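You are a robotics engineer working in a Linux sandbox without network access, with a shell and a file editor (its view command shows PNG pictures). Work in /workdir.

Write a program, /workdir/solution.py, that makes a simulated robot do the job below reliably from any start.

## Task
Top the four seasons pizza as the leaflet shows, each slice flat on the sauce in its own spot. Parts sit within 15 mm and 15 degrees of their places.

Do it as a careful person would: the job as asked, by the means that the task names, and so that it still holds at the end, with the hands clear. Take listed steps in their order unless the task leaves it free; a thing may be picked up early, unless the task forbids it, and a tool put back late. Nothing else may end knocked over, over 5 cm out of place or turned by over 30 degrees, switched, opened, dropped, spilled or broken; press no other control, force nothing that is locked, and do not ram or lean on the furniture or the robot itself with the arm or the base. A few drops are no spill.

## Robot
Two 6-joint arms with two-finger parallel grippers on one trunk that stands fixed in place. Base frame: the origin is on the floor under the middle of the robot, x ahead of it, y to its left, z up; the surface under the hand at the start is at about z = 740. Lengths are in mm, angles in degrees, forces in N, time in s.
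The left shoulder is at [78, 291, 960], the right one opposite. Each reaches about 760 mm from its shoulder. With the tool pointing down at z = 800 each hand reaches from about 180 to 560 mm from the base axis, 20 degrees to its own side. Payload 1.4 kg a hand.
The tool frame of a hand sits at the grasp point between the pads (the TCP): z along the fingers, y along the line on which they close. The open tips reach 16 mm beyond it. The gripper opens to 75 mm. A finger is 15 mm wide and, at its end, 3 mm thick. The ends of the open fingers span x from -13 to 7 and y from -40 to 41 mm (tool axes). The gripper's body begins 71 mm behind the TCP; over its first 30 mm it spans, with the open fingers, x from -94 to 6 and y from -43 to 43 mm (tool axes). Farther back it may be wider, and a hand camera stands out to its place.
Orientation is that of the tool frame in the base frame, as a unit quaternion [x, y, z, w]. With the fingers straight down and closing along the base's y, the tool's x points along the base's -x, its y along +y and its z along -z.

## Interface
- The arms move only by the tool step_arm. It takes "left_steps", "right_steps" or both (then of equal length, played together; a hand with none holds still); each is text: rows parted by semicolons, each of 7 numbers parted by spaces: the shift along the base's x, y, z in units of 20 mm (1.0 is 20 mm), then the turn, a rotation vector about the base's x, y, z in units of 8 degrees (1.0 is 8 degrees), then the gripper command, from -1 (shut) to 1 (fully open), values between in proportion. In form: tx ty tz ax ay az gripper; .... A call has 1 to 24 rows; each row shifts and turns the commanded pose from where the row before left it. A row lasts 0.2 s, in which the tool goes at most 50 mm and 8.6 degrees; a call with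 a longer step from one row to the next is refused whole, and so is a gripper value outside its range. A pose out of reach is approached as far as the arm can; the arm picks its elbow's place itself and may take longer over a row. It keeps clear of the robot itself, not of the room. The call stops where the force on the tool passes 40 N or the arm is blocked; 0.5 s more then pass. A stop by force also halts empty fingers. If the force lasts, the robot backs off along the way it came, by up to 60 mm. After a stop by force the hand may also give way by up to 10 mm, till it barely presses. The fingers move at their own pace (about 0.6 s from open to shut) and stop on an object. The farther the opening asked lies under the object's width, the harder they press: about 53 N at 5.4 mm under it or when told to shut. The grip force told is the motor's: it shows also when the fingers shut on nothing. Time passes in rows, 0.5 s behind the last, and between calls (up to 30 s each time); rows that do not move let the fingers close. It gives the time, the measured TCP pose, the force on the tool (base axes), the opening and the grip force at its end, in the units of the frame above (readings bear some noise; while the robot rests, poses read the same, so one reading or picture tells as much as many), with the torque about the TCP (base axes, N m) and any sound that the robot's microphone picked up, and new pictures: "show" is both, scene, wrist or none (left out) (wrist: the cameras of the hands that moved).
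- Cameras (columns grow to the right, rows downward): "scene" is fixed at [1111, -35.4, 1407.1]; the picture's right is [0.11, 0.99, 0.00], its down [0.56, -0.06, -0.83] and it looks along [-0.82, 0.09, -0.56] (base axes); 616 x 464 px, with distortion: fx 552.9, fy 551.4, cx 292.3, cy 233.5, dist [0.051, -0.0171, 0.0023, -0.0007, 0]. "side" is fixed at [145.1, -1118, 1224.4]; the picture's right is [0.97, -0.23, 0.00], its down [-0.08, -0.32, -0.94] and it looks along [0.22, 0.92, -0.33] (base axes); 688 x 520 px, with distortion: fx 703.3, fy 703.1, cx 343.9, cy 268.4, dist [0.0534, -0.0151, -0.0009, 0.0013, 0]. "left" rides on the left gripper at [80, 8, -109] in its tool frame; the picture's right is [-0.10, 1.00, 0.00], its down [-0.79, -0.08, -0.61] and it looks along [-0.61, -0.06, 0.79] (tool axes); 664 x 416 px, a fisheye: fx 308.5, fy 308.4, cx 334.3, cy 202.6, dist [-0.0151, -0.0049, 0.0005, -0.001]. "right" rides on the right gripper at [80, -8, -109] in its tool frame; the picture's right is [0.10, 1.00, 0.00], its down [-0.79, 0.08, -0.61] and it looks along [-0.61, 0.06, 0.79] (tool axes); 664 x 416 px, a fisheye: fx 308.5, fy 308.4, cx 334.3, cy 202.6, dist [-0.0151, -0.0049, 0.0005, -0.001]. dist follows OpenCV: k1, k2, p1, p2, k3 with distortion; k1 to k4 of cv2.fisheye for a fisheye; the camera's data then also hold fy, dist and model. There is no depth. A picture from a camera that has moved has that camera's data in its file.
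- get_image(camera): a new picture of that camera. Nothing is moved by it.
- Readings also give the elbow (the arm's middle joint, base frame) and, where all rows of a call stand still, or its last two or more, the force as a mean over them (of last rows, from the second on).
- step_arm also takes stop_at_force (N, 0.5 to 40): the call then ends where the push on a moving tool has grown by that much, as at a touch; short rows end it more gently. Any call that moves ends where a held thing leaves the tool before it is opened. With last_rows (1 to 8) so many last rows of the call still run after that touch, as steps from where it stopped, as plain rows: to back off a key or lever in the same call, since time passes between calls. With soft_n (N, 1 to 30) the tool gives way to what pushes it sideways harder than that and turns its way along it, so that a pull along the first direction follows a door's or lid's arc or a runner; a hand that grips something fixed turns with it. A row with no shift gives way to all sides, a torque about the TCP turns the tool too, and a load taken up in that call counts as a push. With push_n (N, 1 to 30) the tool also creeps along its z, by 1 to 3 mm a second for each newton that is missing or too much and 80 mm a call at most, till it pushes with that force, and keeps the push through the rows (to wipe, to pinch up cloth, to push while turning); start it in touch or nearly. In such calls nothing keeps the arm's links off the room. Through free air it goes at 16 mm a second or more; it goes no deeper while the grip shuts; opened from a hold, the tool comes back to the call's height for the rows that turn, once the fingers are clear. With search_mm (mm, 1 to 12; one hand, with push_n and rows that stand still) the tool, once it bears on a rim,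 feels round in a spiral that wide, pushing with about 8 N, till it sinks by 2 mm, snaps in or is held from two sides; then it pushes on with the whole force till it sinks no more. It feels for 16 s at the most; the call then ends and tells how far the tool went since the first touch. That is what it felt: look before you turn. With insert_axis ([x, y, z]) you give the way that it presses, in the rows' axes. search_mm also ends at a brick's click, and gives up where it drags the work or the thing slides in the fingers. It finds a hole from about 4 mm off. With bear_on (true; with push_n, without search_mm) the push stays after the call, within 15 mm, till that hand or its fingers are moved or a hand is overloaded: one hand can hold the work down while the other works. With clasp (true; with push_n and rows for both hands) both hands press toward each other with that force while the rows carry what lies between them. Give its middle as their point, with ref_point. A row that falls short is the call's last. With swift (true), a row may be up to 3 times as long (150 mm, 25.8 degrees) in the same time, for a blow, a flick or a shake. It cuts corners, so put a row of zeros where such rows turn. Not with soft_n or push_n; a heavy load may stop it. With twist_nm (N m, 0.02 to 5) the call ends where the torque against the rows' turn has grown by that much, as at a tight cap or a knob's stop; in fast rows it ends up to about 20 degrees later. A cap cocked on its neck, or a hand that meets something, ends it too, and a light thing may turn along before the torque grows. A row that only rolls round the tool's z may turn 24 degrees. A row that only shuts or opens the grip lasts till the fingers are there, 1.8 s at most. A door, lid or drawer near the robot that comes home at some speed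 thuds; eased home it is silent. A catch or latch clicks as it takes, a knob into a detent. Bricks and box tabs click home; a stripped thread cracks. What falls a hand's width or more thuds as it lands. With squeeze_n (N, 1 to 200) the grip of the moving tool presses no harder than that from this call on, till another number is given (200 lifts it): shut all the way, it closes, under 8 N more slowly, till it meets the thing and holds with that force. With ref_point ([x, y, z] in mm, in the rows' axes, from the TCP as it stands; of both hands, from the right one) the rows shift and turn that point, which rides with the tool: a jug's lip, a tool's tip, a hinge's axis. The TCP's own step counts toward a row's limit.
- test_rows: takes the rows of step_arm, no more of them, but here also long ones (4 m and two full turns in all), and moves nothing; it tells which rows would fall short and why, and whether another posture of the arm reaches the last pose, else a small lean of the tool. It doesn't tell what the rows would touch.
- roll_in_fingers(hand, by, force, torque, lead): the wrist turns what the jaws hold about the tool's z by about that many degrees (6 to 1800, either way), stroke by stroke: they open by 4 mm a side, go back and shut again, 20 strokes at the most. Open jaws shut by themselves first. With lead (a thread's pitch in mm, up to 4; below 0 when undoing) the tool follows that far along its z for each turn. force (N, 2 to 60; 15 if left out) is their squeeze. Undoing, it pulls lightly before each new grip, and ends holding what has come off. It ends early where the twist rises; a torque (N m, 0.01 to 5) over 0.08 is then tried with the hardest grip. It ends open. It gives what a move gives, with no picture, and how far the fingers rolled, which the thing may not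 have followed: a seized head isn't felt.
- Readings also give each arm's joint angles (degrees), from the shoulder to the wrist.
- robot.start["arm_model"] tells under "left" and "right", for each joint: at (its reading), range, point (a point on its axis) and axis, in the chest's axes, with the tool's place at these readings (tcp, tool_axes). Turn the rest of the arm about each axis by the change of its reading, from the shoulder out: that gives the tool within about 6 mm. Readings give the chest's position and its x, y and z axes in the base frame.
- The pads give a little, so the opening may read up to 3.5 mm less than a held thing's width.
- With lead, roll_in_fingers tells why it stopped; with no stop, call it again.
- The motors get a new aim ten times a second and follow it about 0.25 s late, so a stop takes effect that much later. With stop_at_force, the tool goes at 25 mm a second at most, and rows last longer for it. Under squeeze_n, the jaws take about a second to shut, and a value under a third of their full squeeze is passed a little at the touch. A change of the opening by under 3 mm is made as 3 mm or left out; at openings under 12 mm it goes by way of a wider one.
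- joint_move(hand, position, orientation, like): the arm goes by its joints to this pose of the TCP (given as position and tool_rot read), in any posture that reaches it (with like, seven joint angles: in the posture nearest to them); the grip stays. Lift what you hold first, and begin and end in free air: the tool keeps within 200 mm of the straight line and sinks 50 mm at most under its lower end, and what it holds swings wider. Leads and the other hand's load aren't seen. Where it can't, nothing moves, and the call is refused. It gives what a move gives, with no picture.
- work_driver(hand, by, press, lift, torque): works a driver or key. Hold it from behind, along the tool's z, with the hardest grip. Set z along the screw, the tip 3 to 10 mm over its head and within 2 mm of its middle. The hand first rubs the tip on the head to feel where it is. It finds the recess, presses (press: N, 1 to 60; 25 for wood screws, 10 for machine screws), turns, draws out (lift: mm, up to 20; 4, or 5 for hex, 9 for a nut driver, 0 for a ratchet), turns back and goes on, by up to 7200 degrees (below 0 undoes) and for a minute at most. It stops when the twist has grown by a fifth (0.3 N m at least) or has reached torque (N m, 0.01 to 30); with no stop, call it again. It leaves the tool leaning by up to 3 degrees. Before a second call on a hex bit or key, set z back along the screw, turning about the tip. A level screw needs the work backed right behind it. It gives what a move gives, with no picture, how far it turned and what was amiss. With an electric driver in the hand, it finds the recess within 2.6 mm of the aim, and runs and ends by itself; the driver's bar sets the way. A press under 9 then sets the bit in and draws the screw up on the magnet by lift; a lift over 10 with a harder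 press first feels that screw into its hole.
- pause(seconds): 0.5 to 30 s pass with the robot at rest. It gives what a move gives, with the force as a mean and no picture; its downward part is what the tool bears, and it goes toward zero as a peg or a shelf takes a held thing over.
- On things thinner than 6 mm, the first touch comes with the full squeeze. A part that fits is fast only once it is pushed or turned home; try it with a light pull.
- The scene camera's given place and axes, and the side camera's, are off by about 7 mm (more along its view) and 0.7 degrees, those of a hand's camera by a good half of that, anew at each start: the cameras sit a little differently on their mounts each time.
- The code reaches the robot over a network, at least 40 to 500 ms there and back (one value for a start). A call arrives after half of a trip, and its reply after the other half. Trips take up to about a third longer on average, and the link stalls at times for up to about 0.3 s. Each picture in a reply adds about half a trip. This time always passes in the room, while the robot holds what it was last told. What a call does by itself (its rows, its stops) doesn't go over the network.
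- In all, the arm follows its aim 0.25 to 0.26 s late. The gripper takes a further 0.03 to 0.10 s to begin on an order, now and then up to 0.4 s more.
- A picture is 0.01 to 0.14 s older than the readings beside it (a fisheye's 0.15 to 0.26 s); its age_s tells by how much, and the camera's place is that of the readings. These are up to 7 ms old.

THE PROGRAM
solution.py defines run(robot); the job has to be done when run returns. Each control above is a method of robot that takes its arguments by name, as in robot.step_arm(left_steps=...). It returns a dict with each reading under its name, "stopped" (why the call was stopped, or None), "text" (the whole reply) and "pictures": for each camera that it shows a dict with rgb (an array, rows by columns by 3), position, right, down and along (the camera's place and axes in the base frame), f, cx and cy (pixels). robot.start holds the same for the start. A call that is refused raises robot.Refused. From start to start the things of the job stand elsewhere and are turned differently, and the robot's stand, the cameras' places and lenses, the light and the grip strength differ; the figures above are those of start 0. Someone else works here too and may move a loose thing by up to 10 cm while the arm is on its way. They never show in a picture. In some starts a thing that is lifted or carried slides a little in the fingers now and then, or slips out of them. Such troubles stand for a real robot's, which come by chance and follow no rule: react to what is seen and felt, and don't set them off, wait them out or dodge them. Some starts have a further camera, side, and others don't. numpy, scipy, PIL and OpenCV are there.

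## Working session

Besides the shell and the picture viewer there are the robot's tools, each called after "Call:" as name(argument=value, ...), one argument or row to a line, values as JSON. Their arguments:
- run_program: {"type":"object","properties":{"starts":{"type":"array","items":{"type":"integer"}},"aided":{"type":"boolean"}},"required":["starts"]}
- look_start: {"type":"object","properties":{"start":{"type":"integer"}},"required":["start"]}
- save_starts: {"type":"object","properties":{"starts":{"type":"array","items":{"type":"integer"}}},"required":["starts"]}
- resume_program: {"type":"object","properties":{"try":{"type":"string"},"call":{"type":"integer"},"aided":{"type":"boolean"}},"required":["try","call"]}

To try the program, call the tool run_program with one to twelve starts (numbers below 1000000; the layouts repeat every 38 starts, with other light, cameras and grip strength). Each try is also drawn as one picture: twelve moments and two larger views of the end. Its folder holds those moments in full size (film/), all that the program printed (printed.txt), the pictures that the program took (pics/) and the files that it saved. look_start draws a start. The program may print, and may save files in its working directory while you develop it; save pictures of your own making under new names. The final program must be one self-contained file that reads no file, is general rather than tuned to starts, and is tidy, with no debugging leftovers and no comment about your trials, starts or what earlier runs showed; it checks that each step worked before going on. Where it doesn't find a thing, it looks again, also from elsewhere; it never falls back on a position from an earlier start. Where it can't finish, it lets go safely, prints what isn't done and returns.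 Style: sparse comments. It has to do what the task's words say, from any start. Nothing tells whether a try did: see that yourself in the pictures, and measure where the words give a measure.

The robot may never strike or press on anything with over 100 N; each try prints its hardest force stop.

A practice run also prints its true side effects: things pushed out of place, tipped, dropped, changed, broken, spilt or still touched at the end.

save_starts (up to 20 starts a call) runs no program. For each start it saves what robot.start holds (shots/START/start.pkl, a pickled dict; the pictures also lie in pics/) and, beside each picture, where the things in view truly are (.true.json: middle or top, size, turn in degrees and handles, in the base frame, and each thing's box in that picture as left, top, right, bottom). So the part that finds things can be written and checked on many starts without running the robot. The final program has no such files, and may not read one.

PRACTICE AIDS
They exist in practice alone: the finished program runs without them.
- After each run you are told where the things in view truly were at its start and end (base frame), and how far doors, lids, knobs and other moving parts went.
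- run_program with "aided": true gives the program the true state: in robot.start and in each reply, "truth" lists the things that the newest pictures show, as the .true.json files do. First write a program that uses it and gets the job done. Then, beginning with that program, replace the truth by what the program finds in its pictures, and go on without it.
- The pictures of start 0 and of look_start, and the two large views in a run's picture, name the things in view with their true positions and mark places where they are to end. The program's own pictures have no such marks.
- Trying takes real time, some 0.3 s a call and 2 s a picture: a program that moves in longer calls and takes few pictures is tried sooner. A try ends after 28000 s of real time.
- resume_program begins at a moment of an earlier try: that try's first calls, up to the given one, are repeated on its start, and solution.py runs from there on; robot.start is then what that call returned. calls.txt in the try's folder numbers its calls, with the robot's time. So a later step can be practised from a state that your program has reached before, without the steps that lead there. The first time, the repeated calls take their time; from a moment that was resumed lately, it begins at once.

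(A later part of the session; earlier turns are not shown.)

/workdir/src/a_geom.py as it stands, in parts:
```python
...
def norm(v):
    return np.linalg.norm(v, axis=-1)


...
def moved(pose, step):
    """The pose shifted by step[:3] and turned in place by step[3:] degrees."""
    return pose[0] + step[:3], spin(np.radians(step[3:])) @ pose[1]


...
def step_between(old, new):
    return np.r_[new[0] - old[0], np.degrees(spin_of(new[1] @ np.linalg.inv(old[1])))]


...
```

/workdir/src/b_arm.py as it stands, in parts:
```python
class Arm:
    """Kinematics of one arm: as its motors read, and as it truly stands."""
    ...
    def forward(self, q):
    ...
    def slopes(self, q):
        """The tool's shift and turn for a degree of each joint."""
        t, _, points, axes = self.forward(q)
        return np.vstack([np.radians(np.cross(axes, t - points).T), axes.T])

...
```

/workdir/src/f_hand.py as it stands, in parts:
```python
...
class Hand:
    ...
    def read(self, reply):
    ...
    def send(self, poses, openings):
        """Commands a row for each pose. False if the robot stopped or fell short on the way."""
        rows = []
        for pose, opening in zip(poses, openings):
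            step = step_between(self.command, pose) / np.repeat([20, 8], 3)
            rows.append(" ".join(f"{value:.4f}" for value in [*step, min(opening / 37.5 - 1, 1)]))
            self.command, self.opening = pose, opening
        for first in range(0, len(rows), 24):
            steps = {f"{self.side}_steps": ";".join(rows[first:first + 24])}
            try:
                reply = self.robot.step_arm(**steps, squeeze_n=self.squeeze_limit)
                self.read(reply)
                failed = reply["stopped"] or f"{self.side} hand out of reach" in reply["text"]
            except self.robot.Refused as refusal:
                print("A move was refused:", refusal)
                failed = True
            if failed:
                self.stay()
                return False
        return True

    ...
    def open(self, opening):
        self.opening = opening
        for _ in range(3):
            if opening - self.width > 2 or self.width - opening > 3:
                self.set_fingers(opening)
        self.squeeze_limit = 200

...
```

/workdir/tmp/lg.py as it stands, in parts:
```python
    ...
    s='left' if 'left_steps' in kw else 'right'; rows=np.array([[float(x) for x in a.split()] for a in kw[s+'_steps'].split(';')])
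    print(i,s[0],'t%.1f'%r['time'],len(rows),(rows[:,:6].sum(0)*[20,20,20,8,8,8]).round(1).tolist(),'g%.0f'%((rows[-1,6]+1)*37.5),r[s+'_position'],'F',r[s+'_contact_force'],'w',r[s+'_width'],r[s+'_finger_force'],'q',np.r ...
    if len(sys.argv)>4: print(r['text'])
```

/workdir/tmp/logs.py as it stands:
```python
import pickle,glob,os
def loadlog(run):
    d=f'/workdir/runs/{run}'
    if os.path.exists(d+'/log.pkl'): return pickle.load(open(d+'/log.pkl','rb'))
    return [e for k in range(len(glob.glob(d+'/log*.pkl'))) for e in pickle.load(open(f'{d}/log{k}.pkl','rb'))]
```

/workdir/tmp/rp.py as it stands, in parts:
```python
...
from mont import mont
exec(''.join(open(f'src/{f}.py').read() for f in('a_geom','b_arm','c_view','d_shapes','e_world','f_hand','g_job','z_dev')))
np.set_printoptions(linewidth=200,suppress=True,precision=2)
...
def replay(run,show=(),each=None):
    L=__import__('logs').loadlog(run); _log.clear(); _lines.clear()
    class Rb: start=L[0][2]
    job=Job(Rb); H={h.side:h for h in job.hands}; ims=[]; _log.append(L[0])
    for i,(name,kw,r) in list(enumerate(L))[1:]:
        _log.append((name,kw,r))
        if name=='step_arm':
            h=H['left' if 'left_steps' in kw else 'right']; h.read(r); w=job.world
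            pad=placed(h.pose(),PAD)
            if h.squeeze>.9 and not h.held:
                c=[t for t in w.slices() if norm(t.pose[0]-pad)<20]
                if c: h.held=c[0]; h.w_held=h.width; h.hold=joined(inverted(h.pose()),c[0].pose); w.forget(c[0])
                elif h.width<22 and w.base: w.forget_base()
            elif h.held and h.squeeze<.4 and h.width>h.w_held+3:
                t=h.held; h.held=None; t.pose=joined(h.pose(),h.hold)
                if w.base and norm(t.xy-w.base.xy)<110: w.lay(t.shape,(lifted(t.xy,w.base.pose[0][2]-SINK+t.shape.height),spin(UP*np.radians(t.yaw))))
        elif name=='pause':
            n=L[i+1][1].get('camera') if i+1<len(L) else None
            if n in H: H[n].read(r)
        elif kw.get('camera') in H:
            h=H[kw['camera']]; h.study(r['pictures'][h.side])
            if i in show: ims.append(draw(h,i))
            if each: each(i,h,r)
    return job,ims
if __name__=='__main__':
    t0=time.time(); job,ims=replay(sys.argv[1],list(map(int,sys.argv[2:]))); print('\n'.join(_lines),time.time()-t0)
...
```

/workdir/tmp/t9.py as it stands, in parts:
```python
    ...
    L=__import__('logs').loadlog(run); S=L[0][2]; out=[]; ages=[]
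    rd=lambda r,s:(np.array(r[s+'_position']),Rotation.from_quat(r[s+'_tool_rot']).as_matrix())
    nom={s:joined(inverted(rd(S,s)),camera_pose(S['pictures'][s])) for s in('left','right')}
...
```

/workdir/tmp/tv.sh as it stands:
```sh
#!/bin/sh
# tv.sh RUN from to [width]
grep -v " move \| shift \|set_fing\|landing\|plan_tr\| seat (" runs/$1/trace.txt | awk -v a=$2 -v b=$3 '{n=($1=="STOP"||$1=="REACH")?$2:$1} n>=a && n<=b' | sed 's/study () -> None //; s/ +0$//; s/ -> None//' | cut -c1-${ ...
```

View /workdir/tmp/a.png

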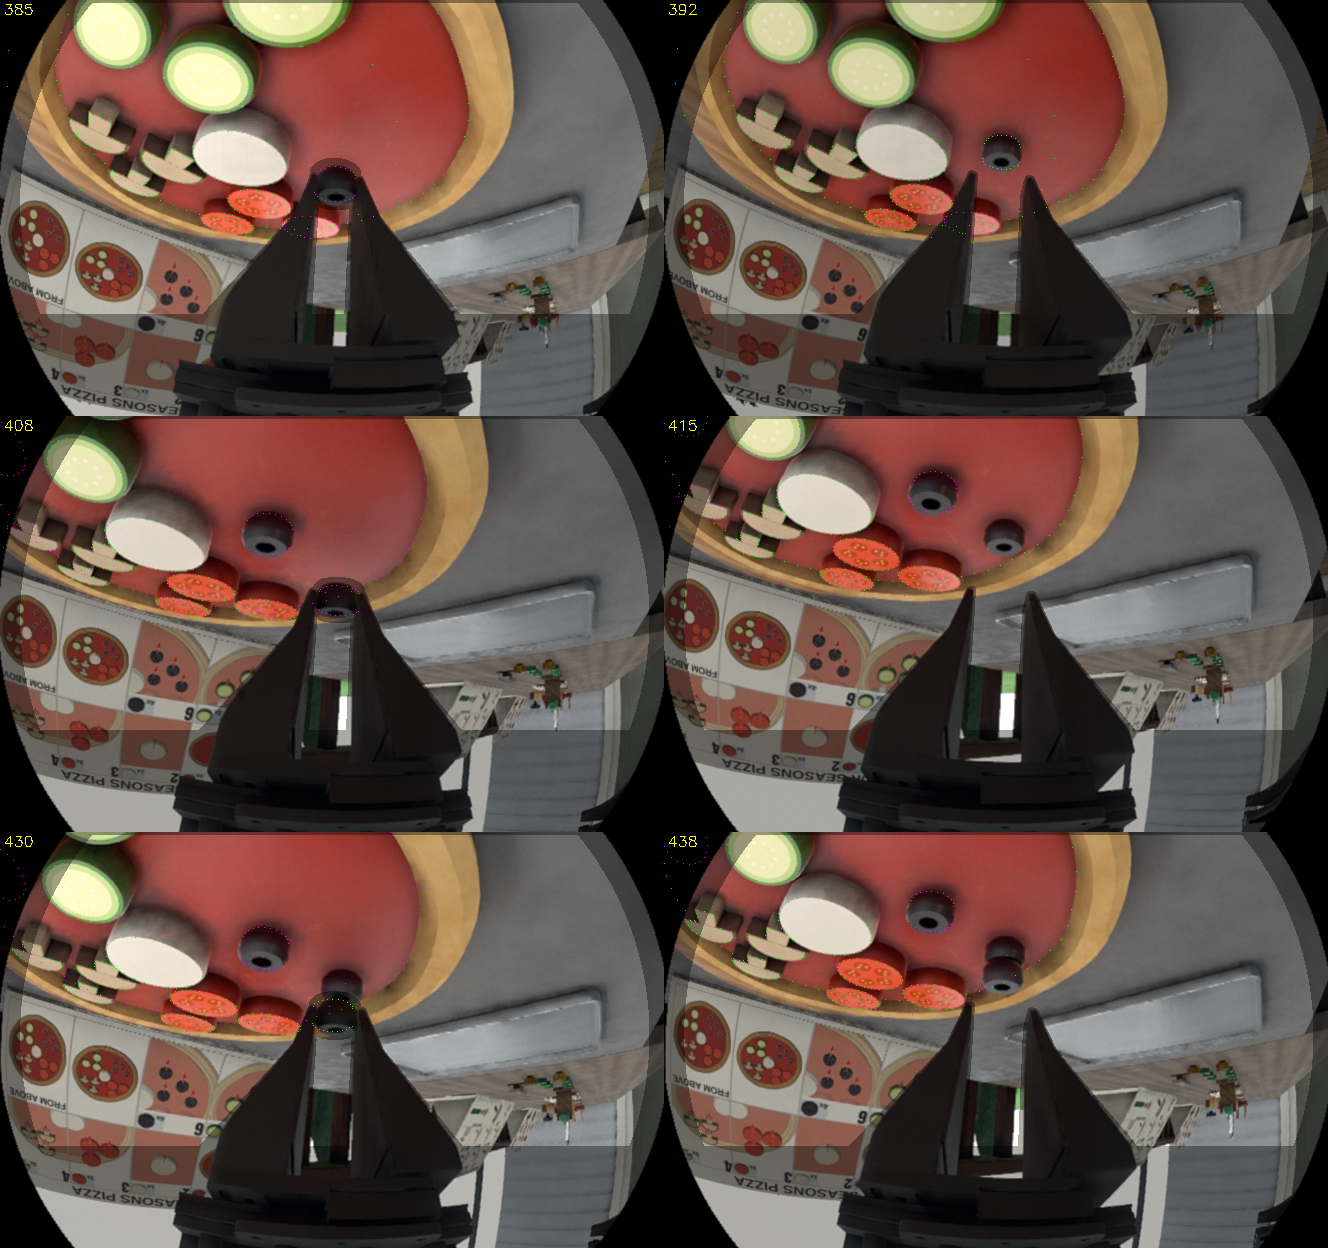

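```bash
cd /workdir
cat > tmp/fr3.py <<'EOF'
import sys,pickle; sys.path.insert(0,'tmp')
from logs import loadlog
exec(''.join(open(f'src/{f}.py').read() for f in('a_geom','b_arm')))
np.set_printoptions(linewidth=200,suppress=True,precision=2)
def ik(A,goal,q):
    for _ in range(30):
        m=step_between(A.forward(q)[:2],goal); d=np.linalg.solve(A.slopes(q),m); q=q+np.radians(np.clip(d,-5,5))
    return q,norm(m)
def moves(run):
    L=loadlog(run); S=L[0][2]; rd=lambda r,s:(np.array(r[s+'_position']),Rotation.from_quat(r[s+'_tool_rot']).as_matrix())
    A={s:Arm(S,s) for s in('left','right')}; cmd={s:rd(S,s) for s in A}; q0={s:A[s].rest for s in A}; clean={s:True for s in A}
    for i,(n,kw,r) in enumerate(L):
        if n!='step_arm': continue
        s='left' if 'left_steps' in kw else 'right'; rows=np.array([[float(x) for x in row.split()] for row in kw[s+'_steps'].split(';')])
        before=cmd[s]
        for row in rows: prev=cmd[s]; cmd[s]=moved(cmd[s],row[:6]*np.repeat([20,8],3))
        bad=r['stopped'] or 'out of reach' in r['text']
        if bad: cmd[s]=rd(r,s); clean[s]=False
        q=np.radians(r[s+'_joint angles'])[A[s].joints]
        k=i
        while k+1<len(L) and L[k+1][0]=='pause': k+=1
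        qr=np.radians(L[k][2][s+'_joint angles'])[A[s].joints]
        if rows[:,:6].any() and not bad:
            qc,res=ik(A[s],cmd[s],q); qp,_=ik(A[s],prev,q); qe,_=ik(A[s],rd(r,s),q); qs,_=ik(A[s],rd(L[k][2],s),q)
            yield dict(i=i,s=s,q=np.degrees(q),lag=np.degrees(qc-qe),rest=np.degrees(qc-qs) if k>i else None,whole=np.degrees(q-q0[s]),last=np.degrees(qc-qp),clean=clean[s],d=cmd[s][0]-rd(L[k][2],s)[0],res=res,n=len(rows),z=cmd[s][0][2],t=r['time'])
        q0[s]=qr
if __name__=='__main__':
    for m in moves(sys.argv[1]):
        if int(sys.argv[2])<=m['i']<=int(sys.argv[3]): print(m['i'],m['s'][0],m['n'],'q',np.round(m['q'][1:4]),'whole',np.round(m['whole'][:4],1),'last',np.round(m['last'][1:4],1),'lag',m['lag'],'rest',None if m['rest'] is None else m['rest'][1:4],'d',np.round(m['d'],1),'%.0f'%m['res'])
EOF
python3 tmp/fr3.py 023_start11 27 150
```

```text
27 r 10 q [75. 29. 46.] whole [-27.2  26.5 -32.2  -5.7] last [ 0.2  3.6 -3.7] lag [-0.11 -0.4   2.96 -1.56 -0.02  0.01] rest [-0.44  2.44 -1.47] d [-2.9 -1.1 -7.6] 0
31 r 1 q [74. 36. 41.] whole [ 0.  -1.4  6.4 -4.5] last [-2.   5.3 -4.5] lag [-0.12 -0.89  1.14 -1.38  0.01 -0.11] rest None d [ 3.4 -1.   4.4] 0
32 r 4 q [75. 38. 38.] whole [ 0.   1.   1.9 -3.1] last [ 0.4  0.1 -0.3] lag [-0.14  0.27  0.7  -0.64  0.07  0.04] rest None d [-1.4 -1.9 -5.8] 0
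33 r 2 q [75. 37. 38.] whole [-0.2  0.1 -0.7 -0.1] last [-0.5 -0.1 -0.1] lag [-0.01 -0.67  1.01 -0.62  0.27  0.01] rest None d [ 0.1 -0.8  1.9] 0
34 r 2 q [75. 38. 37.] whole [ 0.3 -0.4  1.4 -0.5] last [0.2 0.2 0.2] lag [0.   0.05 0.09 0.36 0.48 0.11] rest None d [-1.9 -1.5 -1.5] 0
37 r 5 q [72. 32. 46.] whole [-0.1 -2.5 -5.5  7.6] last [-0.1 -1.2  1.1] lag [ 0.12 -0.37 -0.28  0.08  0.16  0.2 ] rest None d [1.6 1.2 5.3] 0
38 r 13 q [66. 48. 37.] whole [27.2 -6.2 15.6 -8.8] last [ 0.8  1.8 -2.5] lag [ 0.14 -0.19  1.31 -1.33  0.41  0.06] rest [-0.19  1.32 -1.35] d [-0.5 -0.  -3.8] 0
41 r 2 q [66. 51. 34.] whole [ 0.1  0.   2.8 -3. ] last [-0.2  1.3 -1.6] lag [ 0.14 -0.41  1.04 -1.27  0.09  0.01] rest None d [ 0.3  1.7 -0. ] 0
43 r 5 q [64. 49. 37.] whole [ 0.  -2.2 -2.5  4.4] last [-0.2 -0.4  0.6] lag [-0.07 -0.55 -0.31  0.27  0.1   0.06] rest [-0.58 -0.31  0.3 ] d [1.4 1.1 7.1] 0
46 r 14 q [ 12. 107.  63.] whole [-57.  -52.4  57.9  25.9] last [ 0.3 -0.9  1.4] lag [-0.16  0.17 -0.4   0.41  0.33  0.01] rest None d [-0.5 -1.7  1.1] 0
47 l 7 q [ 14. 136.   6.] whole [  9.    4.6  26.9 -52. ] last [ 2.7  1.2 -3.9] lag [-0.18  0.46  0.11 -0.2   0.04  0.01] rest [ 0.45  0.09 -0.17] d [-1.6  1.  -2.5] 0
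50 l 4 q [ 18. 138.   0.] whole [-0.1  3.9  1.4 -5.6] last [ 0.7  0.2 -0.9] lag [-0.01  0.23  0.08  0.13 -0.22  0.03] rest None d [-1.7 -1.1 -1.6] 0
51 l 2 q [ 20. 138.  -2.] whole [ 0.2  2.3  0.6 -2.5] last [ 1.3  0.3 -1.6] lag [-0.14  0.68  0.11 -0.66 -0.19 -0.2 ] rest None d [-0.5  0.2 -3.2] 0
52 l 1 q [ 20. 138.  -2.] whole [-0.3  0.  -0.1  0.2] last [ 0.3 -0.5 -0.3] lag [-0.1   0.94 -0.27 -1.13 -0.06 -0.09] rest None d [ 3.3  1.3 -2.7] 0
53 l 1 q [ 20. 138.  -2.] whole [-0.2  0.   0.  -0.1] last [ 0.   0.1 -0. ] lag [-0.18  0.92 -0.1  -1.15 -0.02 -0.12] rest None d [ 2.   1.6 -3.2] 0
56 l 5 q [ 11. 135.  10.] whole [ 0.1 -9.3 -3.  12.7] last [-1.  -0.5  1.5] lag [-0.07 -0.28 -0.47  0.24 -0.25 -0.22] rest None d [3.  0.6 3.2] 0
57 l 16 q [67. 45. 48.] whole [ 39.7  55.7 -90.1  38.3] last [ 0.4  2.2 -2.6] lag [-0.11  0.03 -1.51 -0.22 -0.03  0.11] rest [-0.03 -1.2  -0.13] d [ 6.3 -1.4  6.7] 0
60 l 4 q [66. 40. 50.] whole [ 0.3 -0.6 -4.7  2.1] last [-0.1 -0.7  0.4] lag [ 0.09 -0.09  0.09 -0.06 -0.01  0.07] rest None d [-0.3 -1.   0.5] 0
61 l 1 q [66. 41. 50.] whole [0.  0.3 0.5 0.1] last [-0.1  0.6 -0.1] lag [-0.08 -0.61  0.58 -0.56 -0.15 -0.23] rest None d [ 1.3 -0.1  3.3] 0
62 l 1 q [66. 41. 50.] whole [0.  0.  0.1 0. ] last [-0.  0.  0.] lag [ 0.   -0.5   0.23 -0.3   0.02 -0.29] rest None d [ 1.4 -0.4  3.9] 0
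63 l 1 q [66. 41. 50.] whole [ 0.  -0.2  0.5 -0.3] last [-0.  0.  0.] lag [ 0.05 -0.25 -0.45  0.07 -0.06 -0.21] rest None d [ 1.8 -1.4  4.8] 0
64 l 20 q [ 16. 136.   3.] whole [-39.2 -50.4  95.3 -46.7] last [ 1.1  0.4 -1.4] lag [-0.04  0.5  -0.04 -0.05  0.05  0.04] rest None d [-1.1  0.1 -2.4] 0
65 l 3 q [ 19. 138.  -1.] whole [-0.4  3.   1.  -4. ] last [ 0.8  0.2 -1. ] lag [-0.24  0.43 -0.1   0.11 -0.22 -0.13] rest None d [-1.3  0.5 -2. ] 0
67 l 6 q [ 10. 133.  12.] whole [ 0.  -8.8 -4.2 13.1] last [-0.7 -0.4  1.1] lag [-0.23 -0.37  0.03 -0.27  0.01 -0.23] rest None d [1.4 1.9 2.1] 0
68 l 3 q [  4. 129.  23.] whole [ 0.  -6.  -4.7 10.5] last [-1.3 -1.4  2.7] lag [-0.34 -0.21 -0.4   0.28  0.01 -0.33] rest [-0.23 -0.38  0.28] d [1.  2.5 2.8] 0
71 l 6 q [ 14. 134.   8.] whole [ -0.2  10.    5.8 -15.1] last [ 2.6  1.3 -3.8] lag [-0.34  0.47  0.23 -0.34 -0.33 -0.39] rest [ 0.5   0.08 -0.2 ] d [-1.2  0.4 -2.7] 0
74 l 4 q [ 18. 136.   3.] whole [-0.4  4.   1.3 -5.1] last [ 0.7  0.2 -0.9] lag [-0.24  0.43  0.29 -0.59 -0.39 -0.39] rest None d [-1.1  0.2 -2.7] 0
75 l 1 q [ 18. 136.   2.] whole [-0.2  0.3  0.6 -0.7] last [ 0.3  0.3 -0.3] lag [-0.12  0.43  0.09 -0.36 -0.01 -0.46] rest None d [-0.7  0.8 -2.2] 0
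76 l 2 q [ 21. 137.  -1.] whole [ 0.2  2.3  0.3 -2.9] last [ 1.1  0.2 -1.4] lag [ 0.06  0.35  0.17 -0.4   0.24 -0.04] rest None d [-0.9  0.2 -2. ] 0
77 l 1 q [ 21. 137.  -1.] whole [ 0.3  0.2  0.1 -0.1] last [ 0.2  0.3 -0.3] lag [ 0.    0.41  0.27 -0.45  0.03 -0.19] rest None d [-1.6 -0.2 -2.6] 0
80 l 5 q [ 12. 133.  12.] whole [-0.2 -9.1 -3.7 12.8] last [-1.  -0.6  1.4] lag [-0.29 -0.27 -0.24 -0.06 -0.37 -0.31] rest None d [2.3 1.4 2.5] 0
81 l 16 q [67. 43. 50.] whole [ 39.8  55.5 -90.6  38. ] last [ 0.4  2.5 -2.8] lag [-0.04  0.5  -1.59  0.51  0.04  0.15] rest [ 0.44 -1.16  0.51] d [2.4 0.3 1.4] 0
84 l 3 q [67. 41. 51.] whole [ 0.3 -0.5 -1.   1.2] last [-0.4 -0.1  0.2] lag [ 0.19 -0.61 -0.14  0.01  0.22  0.1 ] rest None d [ 1.5 -2.2  6.7] 0
85 l 1 q [66. 42. 50.] whole [ 0.  -0.6  0.2 -0.8] last [-0.3  0.4 -0.8] lag [ 0.16 -0.2  -0.14  0.05  0.25  0.03] rest None d [ 0.5 -1.2  2.7] 0
86 l 2 q [68. 40. 51.] whole [ 0.1  1.2 -1.3  0.9] last [ 0.7 -0.1  0.1] lag [ 0.03 -0.31  1.32 -0.74  0.06  0.12] rest None d [-1.8  0.7 -3.3] 0
87 l 2 q [67. 41. 51.] whole [ 0.  -0.2  0.5 -0.1] last [-0.5  0.1 -0.1] lag [-0.16 -1.09  0.98 -0.75 -0.23  0.03] rest None d [1.9 0.1 5.9] 0
88 l 1 q [67. 41. 50.] whole [-0.1 -0.6  0.  -0.2] last [-0.3 -0.   0. ] lag [-0.08 -0.81  0.87 -0.63 -0.18 -0.1 ] rest None d [ 0.9 -0.   3.7] 0
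89 l 1 q [66. 42. 50.] whole [ 0.  -0.4  1.3 -0.4] last [ 0.3 -0.3  0.3] lag [ 0.1   0.03 -0.93  0.27  0.01 -0.09] rest None d [ 2.3 -2.   4.4] 0
90 l 2 q [67. 42. 50.] whole [ 0.1  0.5 -0.5 -0.2] last [ 0.5  0.2 -0.2] lag [-0.    0.4   0.3  -0.19 -0.09 -0.18] rest None d [-1.7  0.7 -5.3] 0
91 l 2 q [67. 41. 50.] whole [ 0.   0.  -0.3  0.6] last [-0.5 -0.   0. ] lag [-0.17 -0.59  0.48 -0.64 -0.37 -0.23] rest None d [ 2.1 -0.1  3.7] 0
92 l 1 q [67. 41. 50.] whole [ 0.  -0.2 -0.1 -0.3] last [-0.2 -0.   0. ] lag [-0.11 -0.63  0.67 -0.49 -0.11 -0.04] rest None d [0.9 0.4 2.9] 0
93 l 1 q [66. 42. 50.] whole [ 0.1 -0.2  0.3  0.1] last [ 0.4 -0.3  0.3] lag [-0.16  0.06 -0.06 -0.14  0.15 -0.02] rest None d [ 1.5  1.5 -0.1] 0
94 l 19 q [ 17. 136.   4.] whole [-40.3 -49.4  94.3 -46.8] last [ 1.7  0.5 -2. ] lag [ 0.14  0.51  0.   -0.15  0.12  0.1 ] rest None d [-0.8 -0.7 -2.5] 0
95 l 3 q [ 20. 137.  -0.] whole [-0.3  3.   1.  -3.7] last [ 0.8  0.2 -1. ] lag [-0.09  0.47 -0.15 -0.12  0.01 -0.06] rest None d [-0.   0.6 -1.8] 0
96 l 1 q [ 20. 137.  -1.] whole [ 0.1  0.4  0.  -0.5] last [ 0.3 -0.  -0.3] lag [ 0.04  0.36 -0.2  -0.02  0.16 -0.13] rest None d [ 0.3  0.4 -1.1] 0
97 l 1 q [ 20. 137.  -1.] whole [-0.1  0.   0.   0.1] last [ 0. -0. -0.] lag [ 0.04  0.34 -0.22 -0.03  0.42 -0.05] rest None d [ 0.4  1.2 -1. ] 0
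98 l 1 q [ 20. 137.  -1.] whole [0. 0. 0. 0.] last [0. 0. 0.] lag [ 0.11  0.34 -0.2  -0.03  0.44  0.07] rest None d [ 0.3  0.7 -1.1] 0
100 l 6 q [ 11. 133.  12.] whole [ 0.2 -9.  -3.6 12.3] last [-0.7 -0.4  1.1] lag [-0.07 -0.13 -0.51  0.38  0.01 -0.09] rest None d [2.2 1.1 2.5] 0
101 l 3 q [  5. 128.  22.] whole [ 0.3 -6.  -4.7 10.7] last [-1.3 -1.4  2.7] lag [-0.09 -0.25 -0.48  0.35 -0.09 -0.13] rest [-0.3  -0.26  0.23] d [1.2 0.7 2.7] 0
104 l 4 q [ 14. 135.   7.] whole [ -0.1   8.4   7.  -15.5] last [ 2.6  1.3 -3.8] lag [-0.01  0.81 -0.32 -0.04 -0.08 -0.36] rest [ 0.82 -0.34 -0.04] d [ 0.4  0.2 -2.8] 0
107 l 4 q [ 18. 136.   2.] whole [-0.1  4.4  0.9 -5.2] last [ 0.7  0.2 -0.9] lag [ 0.17  0.36  0.23 -0.42  0.18 -0.1 ] rest None d [-1.  -0.6 -2.3] 0
108 l 1 q [ 18. 137.   2.] whole [ 0.1  0.3  0.4 -0.4] last [ 0.2  0.3 -0.3] lag [ 0.18  0.22  0.2  -0.26  0.39  0.18] rest None d [-1.2 -0.3 -1.7] 0
109 l 2 q [ 21. 137.  -1.] whole [-0.1  2.2  0.5 -2.9] last [ 1.2  0.2 -1.4] lag [ 0.2   0.47  0.02 -0.29  0.19  0.09] rest None d [-0.4 -0.8 -2.3] 0
110 l 1 q [ 21. 137.  -2.] whole [ 0.2  0.3  0.  -0.2] last [ 0.3  0.1 -0.3] lag [ 0.01  0.42  0.12 -0.23  0.13 -0.07] rest None d [-1.5  0.  -2.4] 0
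113 l 5 q [ 12. 134.  11.] whole [-0.4 -9.3 -3.5 12.5] last [-1.  -0.6  1.4] lag [-0.26 -0.13 -0.37  0.07 -0.31  0.01] rest None d [2.4 1.2 2.2] 0
114 l 16 q [67. 43. 49.] whole [ 39.6  55.6 -91.   38.3] last [ 0.3  2.6 -2.9] lag [-0.02  0.66 -1.47  0.7   0.19  0.07] rest [ 0.8  -2.06  0.9 ] d [ 3.4 -1.   2.5] 0
117 l 4 q [67. 39. 52.] whole [ 0.5 -0.1 -3.6  2.5] last [-0.2 -0.3  0.3] lag [ 0.13 -0.18 -0.17  0.08  0.39  0.23] rest None d [ 0.8 -0.7  2.7] 0
118 l 2 q [67. 41. 50.] whole [-0.1  0.   1.8 -1.2] last [ 0.5  0.3 -0.2] lag [ 0.02  0.47 -0.83  0.44  0.15  0.1 ] rest None d [ 0.7 -0.2 -0.5] 0
119 l 2 q [67. 41. 50.] whole [ 0.1 -0.2 -0.2  0. ] last [-0.5  0.1 -0.1] lag [ 0.03 -0.37 -0.26  0.04  0.02  0.07] rest None d [ 1.7 -1.1  4.9] 0
120 l 1 q [67. 41. 50.] whole [-0.1  0.   0.3 -0.3] last [ 0.3  0.  -0. ] lag [ 0.01  0.1  -0.76  0.48  0.05  0.11] rest None d [ 1.  -0.5  2.6] 0
121 l 1 q [67. 41. 50.] whole [ 0.1  0.1 -0.1  0.3] last [0.6 0.  0.1] lag [ 0.05  0.67 -0.84  0.46 -0.    0.02] rest None d [-0.2 -0.5 -2.3] 0
122 l 3 q [68. 43. 48.] whole [ 0.   1.   2.  -2.6] last [ 0.2  0.4 -0.7] lag [ 0.01  0.24 -0.34 -0.09  0.05 -0.11] rest None d [ 1.1 -0.4 -0.5] 0
124 l 5 q [66. 38. 53.] whole [ 0.1 -1.6 -4.8  5.1] last [-0.1 -0.8  0.7] lag [ 0.06 -0.01 -0.47  0.5   0.02 -0.11] rest [-0.01 -0.43  0.45] d [-0.3 -0.4  1.9] 0
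127 l 14 q [ 19. 129.   7.] whole [-53.6 -47.2  90.6 -45.5] last [ 2.4  1.2 -3.6] lag [-0.03  0.47  0.15 -0.28  0.09  0.16] rest [ 0.46  0.16 -0.31] d [-1.1 -0.4 -3. ] 0
130 l 4 q [ 23. 130.   3.] whole [-0.8  3.4  1.4 -4.8] last [ 0.6  0.2 -0.8] lag [ 0.09  0.33  0.29 -0.47  0.16  0.29] rest None d [-1.  -0.9 -2.6] 0
131 l 2 q [ 25. 131.   0.] whole [ 0.4  2.   0.7 -2.7] last [ 1.2  0.3 -1.4] lag [ 0.17  0.76  0.05 -0.65 -0.08  0.37] rest None d [ 0.5 -1.5 -3.8] 0
134 l 5 q [ 17. 128.  11.] whole [-0.1 -7.8 -3.1 11.1] last [-0.9 -0.5  1.3] lag [ 0.06 -0.38 -0.32  0.15 -0.04  0.01] rest None d [2.5 0.8 3.4] 0
135 l 17 q [70. 33. 64.] whole [ 50.3  53.  -95.3  52.9] last [-1.2  4.  -3.6] lag [ 0.17  1.63 -0.01  1.13 -0.13  0.2 ] rest [ 1.26 -1.24  0.38] d [-0.1 -1.2 -5.9] 0
139 l 2 q [74. 29. 66.] whole [ 0.4  3.5 -4.9  1.4] last [ 2.  -3.   1.5] lag [ 0.18  1.71 -2.2   1.9  -0.19  0.39] rest None d [-4.2 -0.9 -6.3] 0
140 l 1 q [74. 29. 67.] whole [0.  0.3 0.3 0.7] last [0.  0.3 0. ] lag [-0.09  1.28 -1.96  1.11 -0.18  0.17] rest None d [-0.1  0.4 -3. ] 0
141 l 3 q [74. 28. 68.] whole [ 0.  -0.2 -1.3  1.2] last [-0.4  0.  -0. ] lag [-0.12 -0.43  0.14 -0.56 -0.19  0.11] rest None d [ 3.1 -0.6  3.7] 0
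142 l 4 q [74. 32. 63.] whole [-0.1  0.   3.8 -4.8] last [ 0.1  0.6 -0.7] lag [ 0.   -0.09  0.25  0.22 -0.11  0.32] rest None d [-1.6  0.2 -0.6] 0
143 l 1 q [73. 34. 63.] whole [ 0.  -1.   1.8 -0.2] last [-0.4  0.4  0.6] lag [ 0.07  0.75 -1.56  1.26 -0.14  0.29] rest None d [-0.9 -0.9 -0.1] 0
145 l 4 q [73. 27. 69.] whole [ 0.1  0.2 -6.2  5.3] last [ 0.6 -1.8  1.3] lag [-0.06  2.56 -3.12  1.92 -0.23  0.17] rest [ 2.01 -4.43  0.95] d [ 7.4 -3.7  2.4] 0
```

```bash
cd /workdir; ls; wc -l src/*.py; cat build.sh; ls runs | tail -20
```

```text
__pycache__
build.sh
pics
runs
shots
solution.py
src
src_016
src_019
start0
tmp
   88 src/a_geom.py
   76 src/b_arm.py
  182 src/c_view.py
  343 src/d_shapes.py
  270 src/e_world.py
  260 src/f_hand.py
  423 src/g_job.py
   74 src/z_dev.py
 1716 total
#!/bin/sh
# ./build.sh [dev]
cd /workdir; cat src/a_geom.py src/b_arm.py src/c_view.py src/d_shapes.py src/e_world.py src/f_hand.py src/g_job.py > solution.py
[ -n "$1" ] && cat src/z_dev.py >> solution.py
[ -n "$2" ] && cat "$2" >> solution.py
python3 -m py_compile solution.py && wc -l solution.py
013_start3
014_start0
015_start0
015_start4
016_start0
016_start4
017_start0
017_start4
018_start0
018_start5
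019_start0
019_start4
020_start0
020_start5
021_start0
021_start5
022_start7
022_start9
023_start11
023_start37
```

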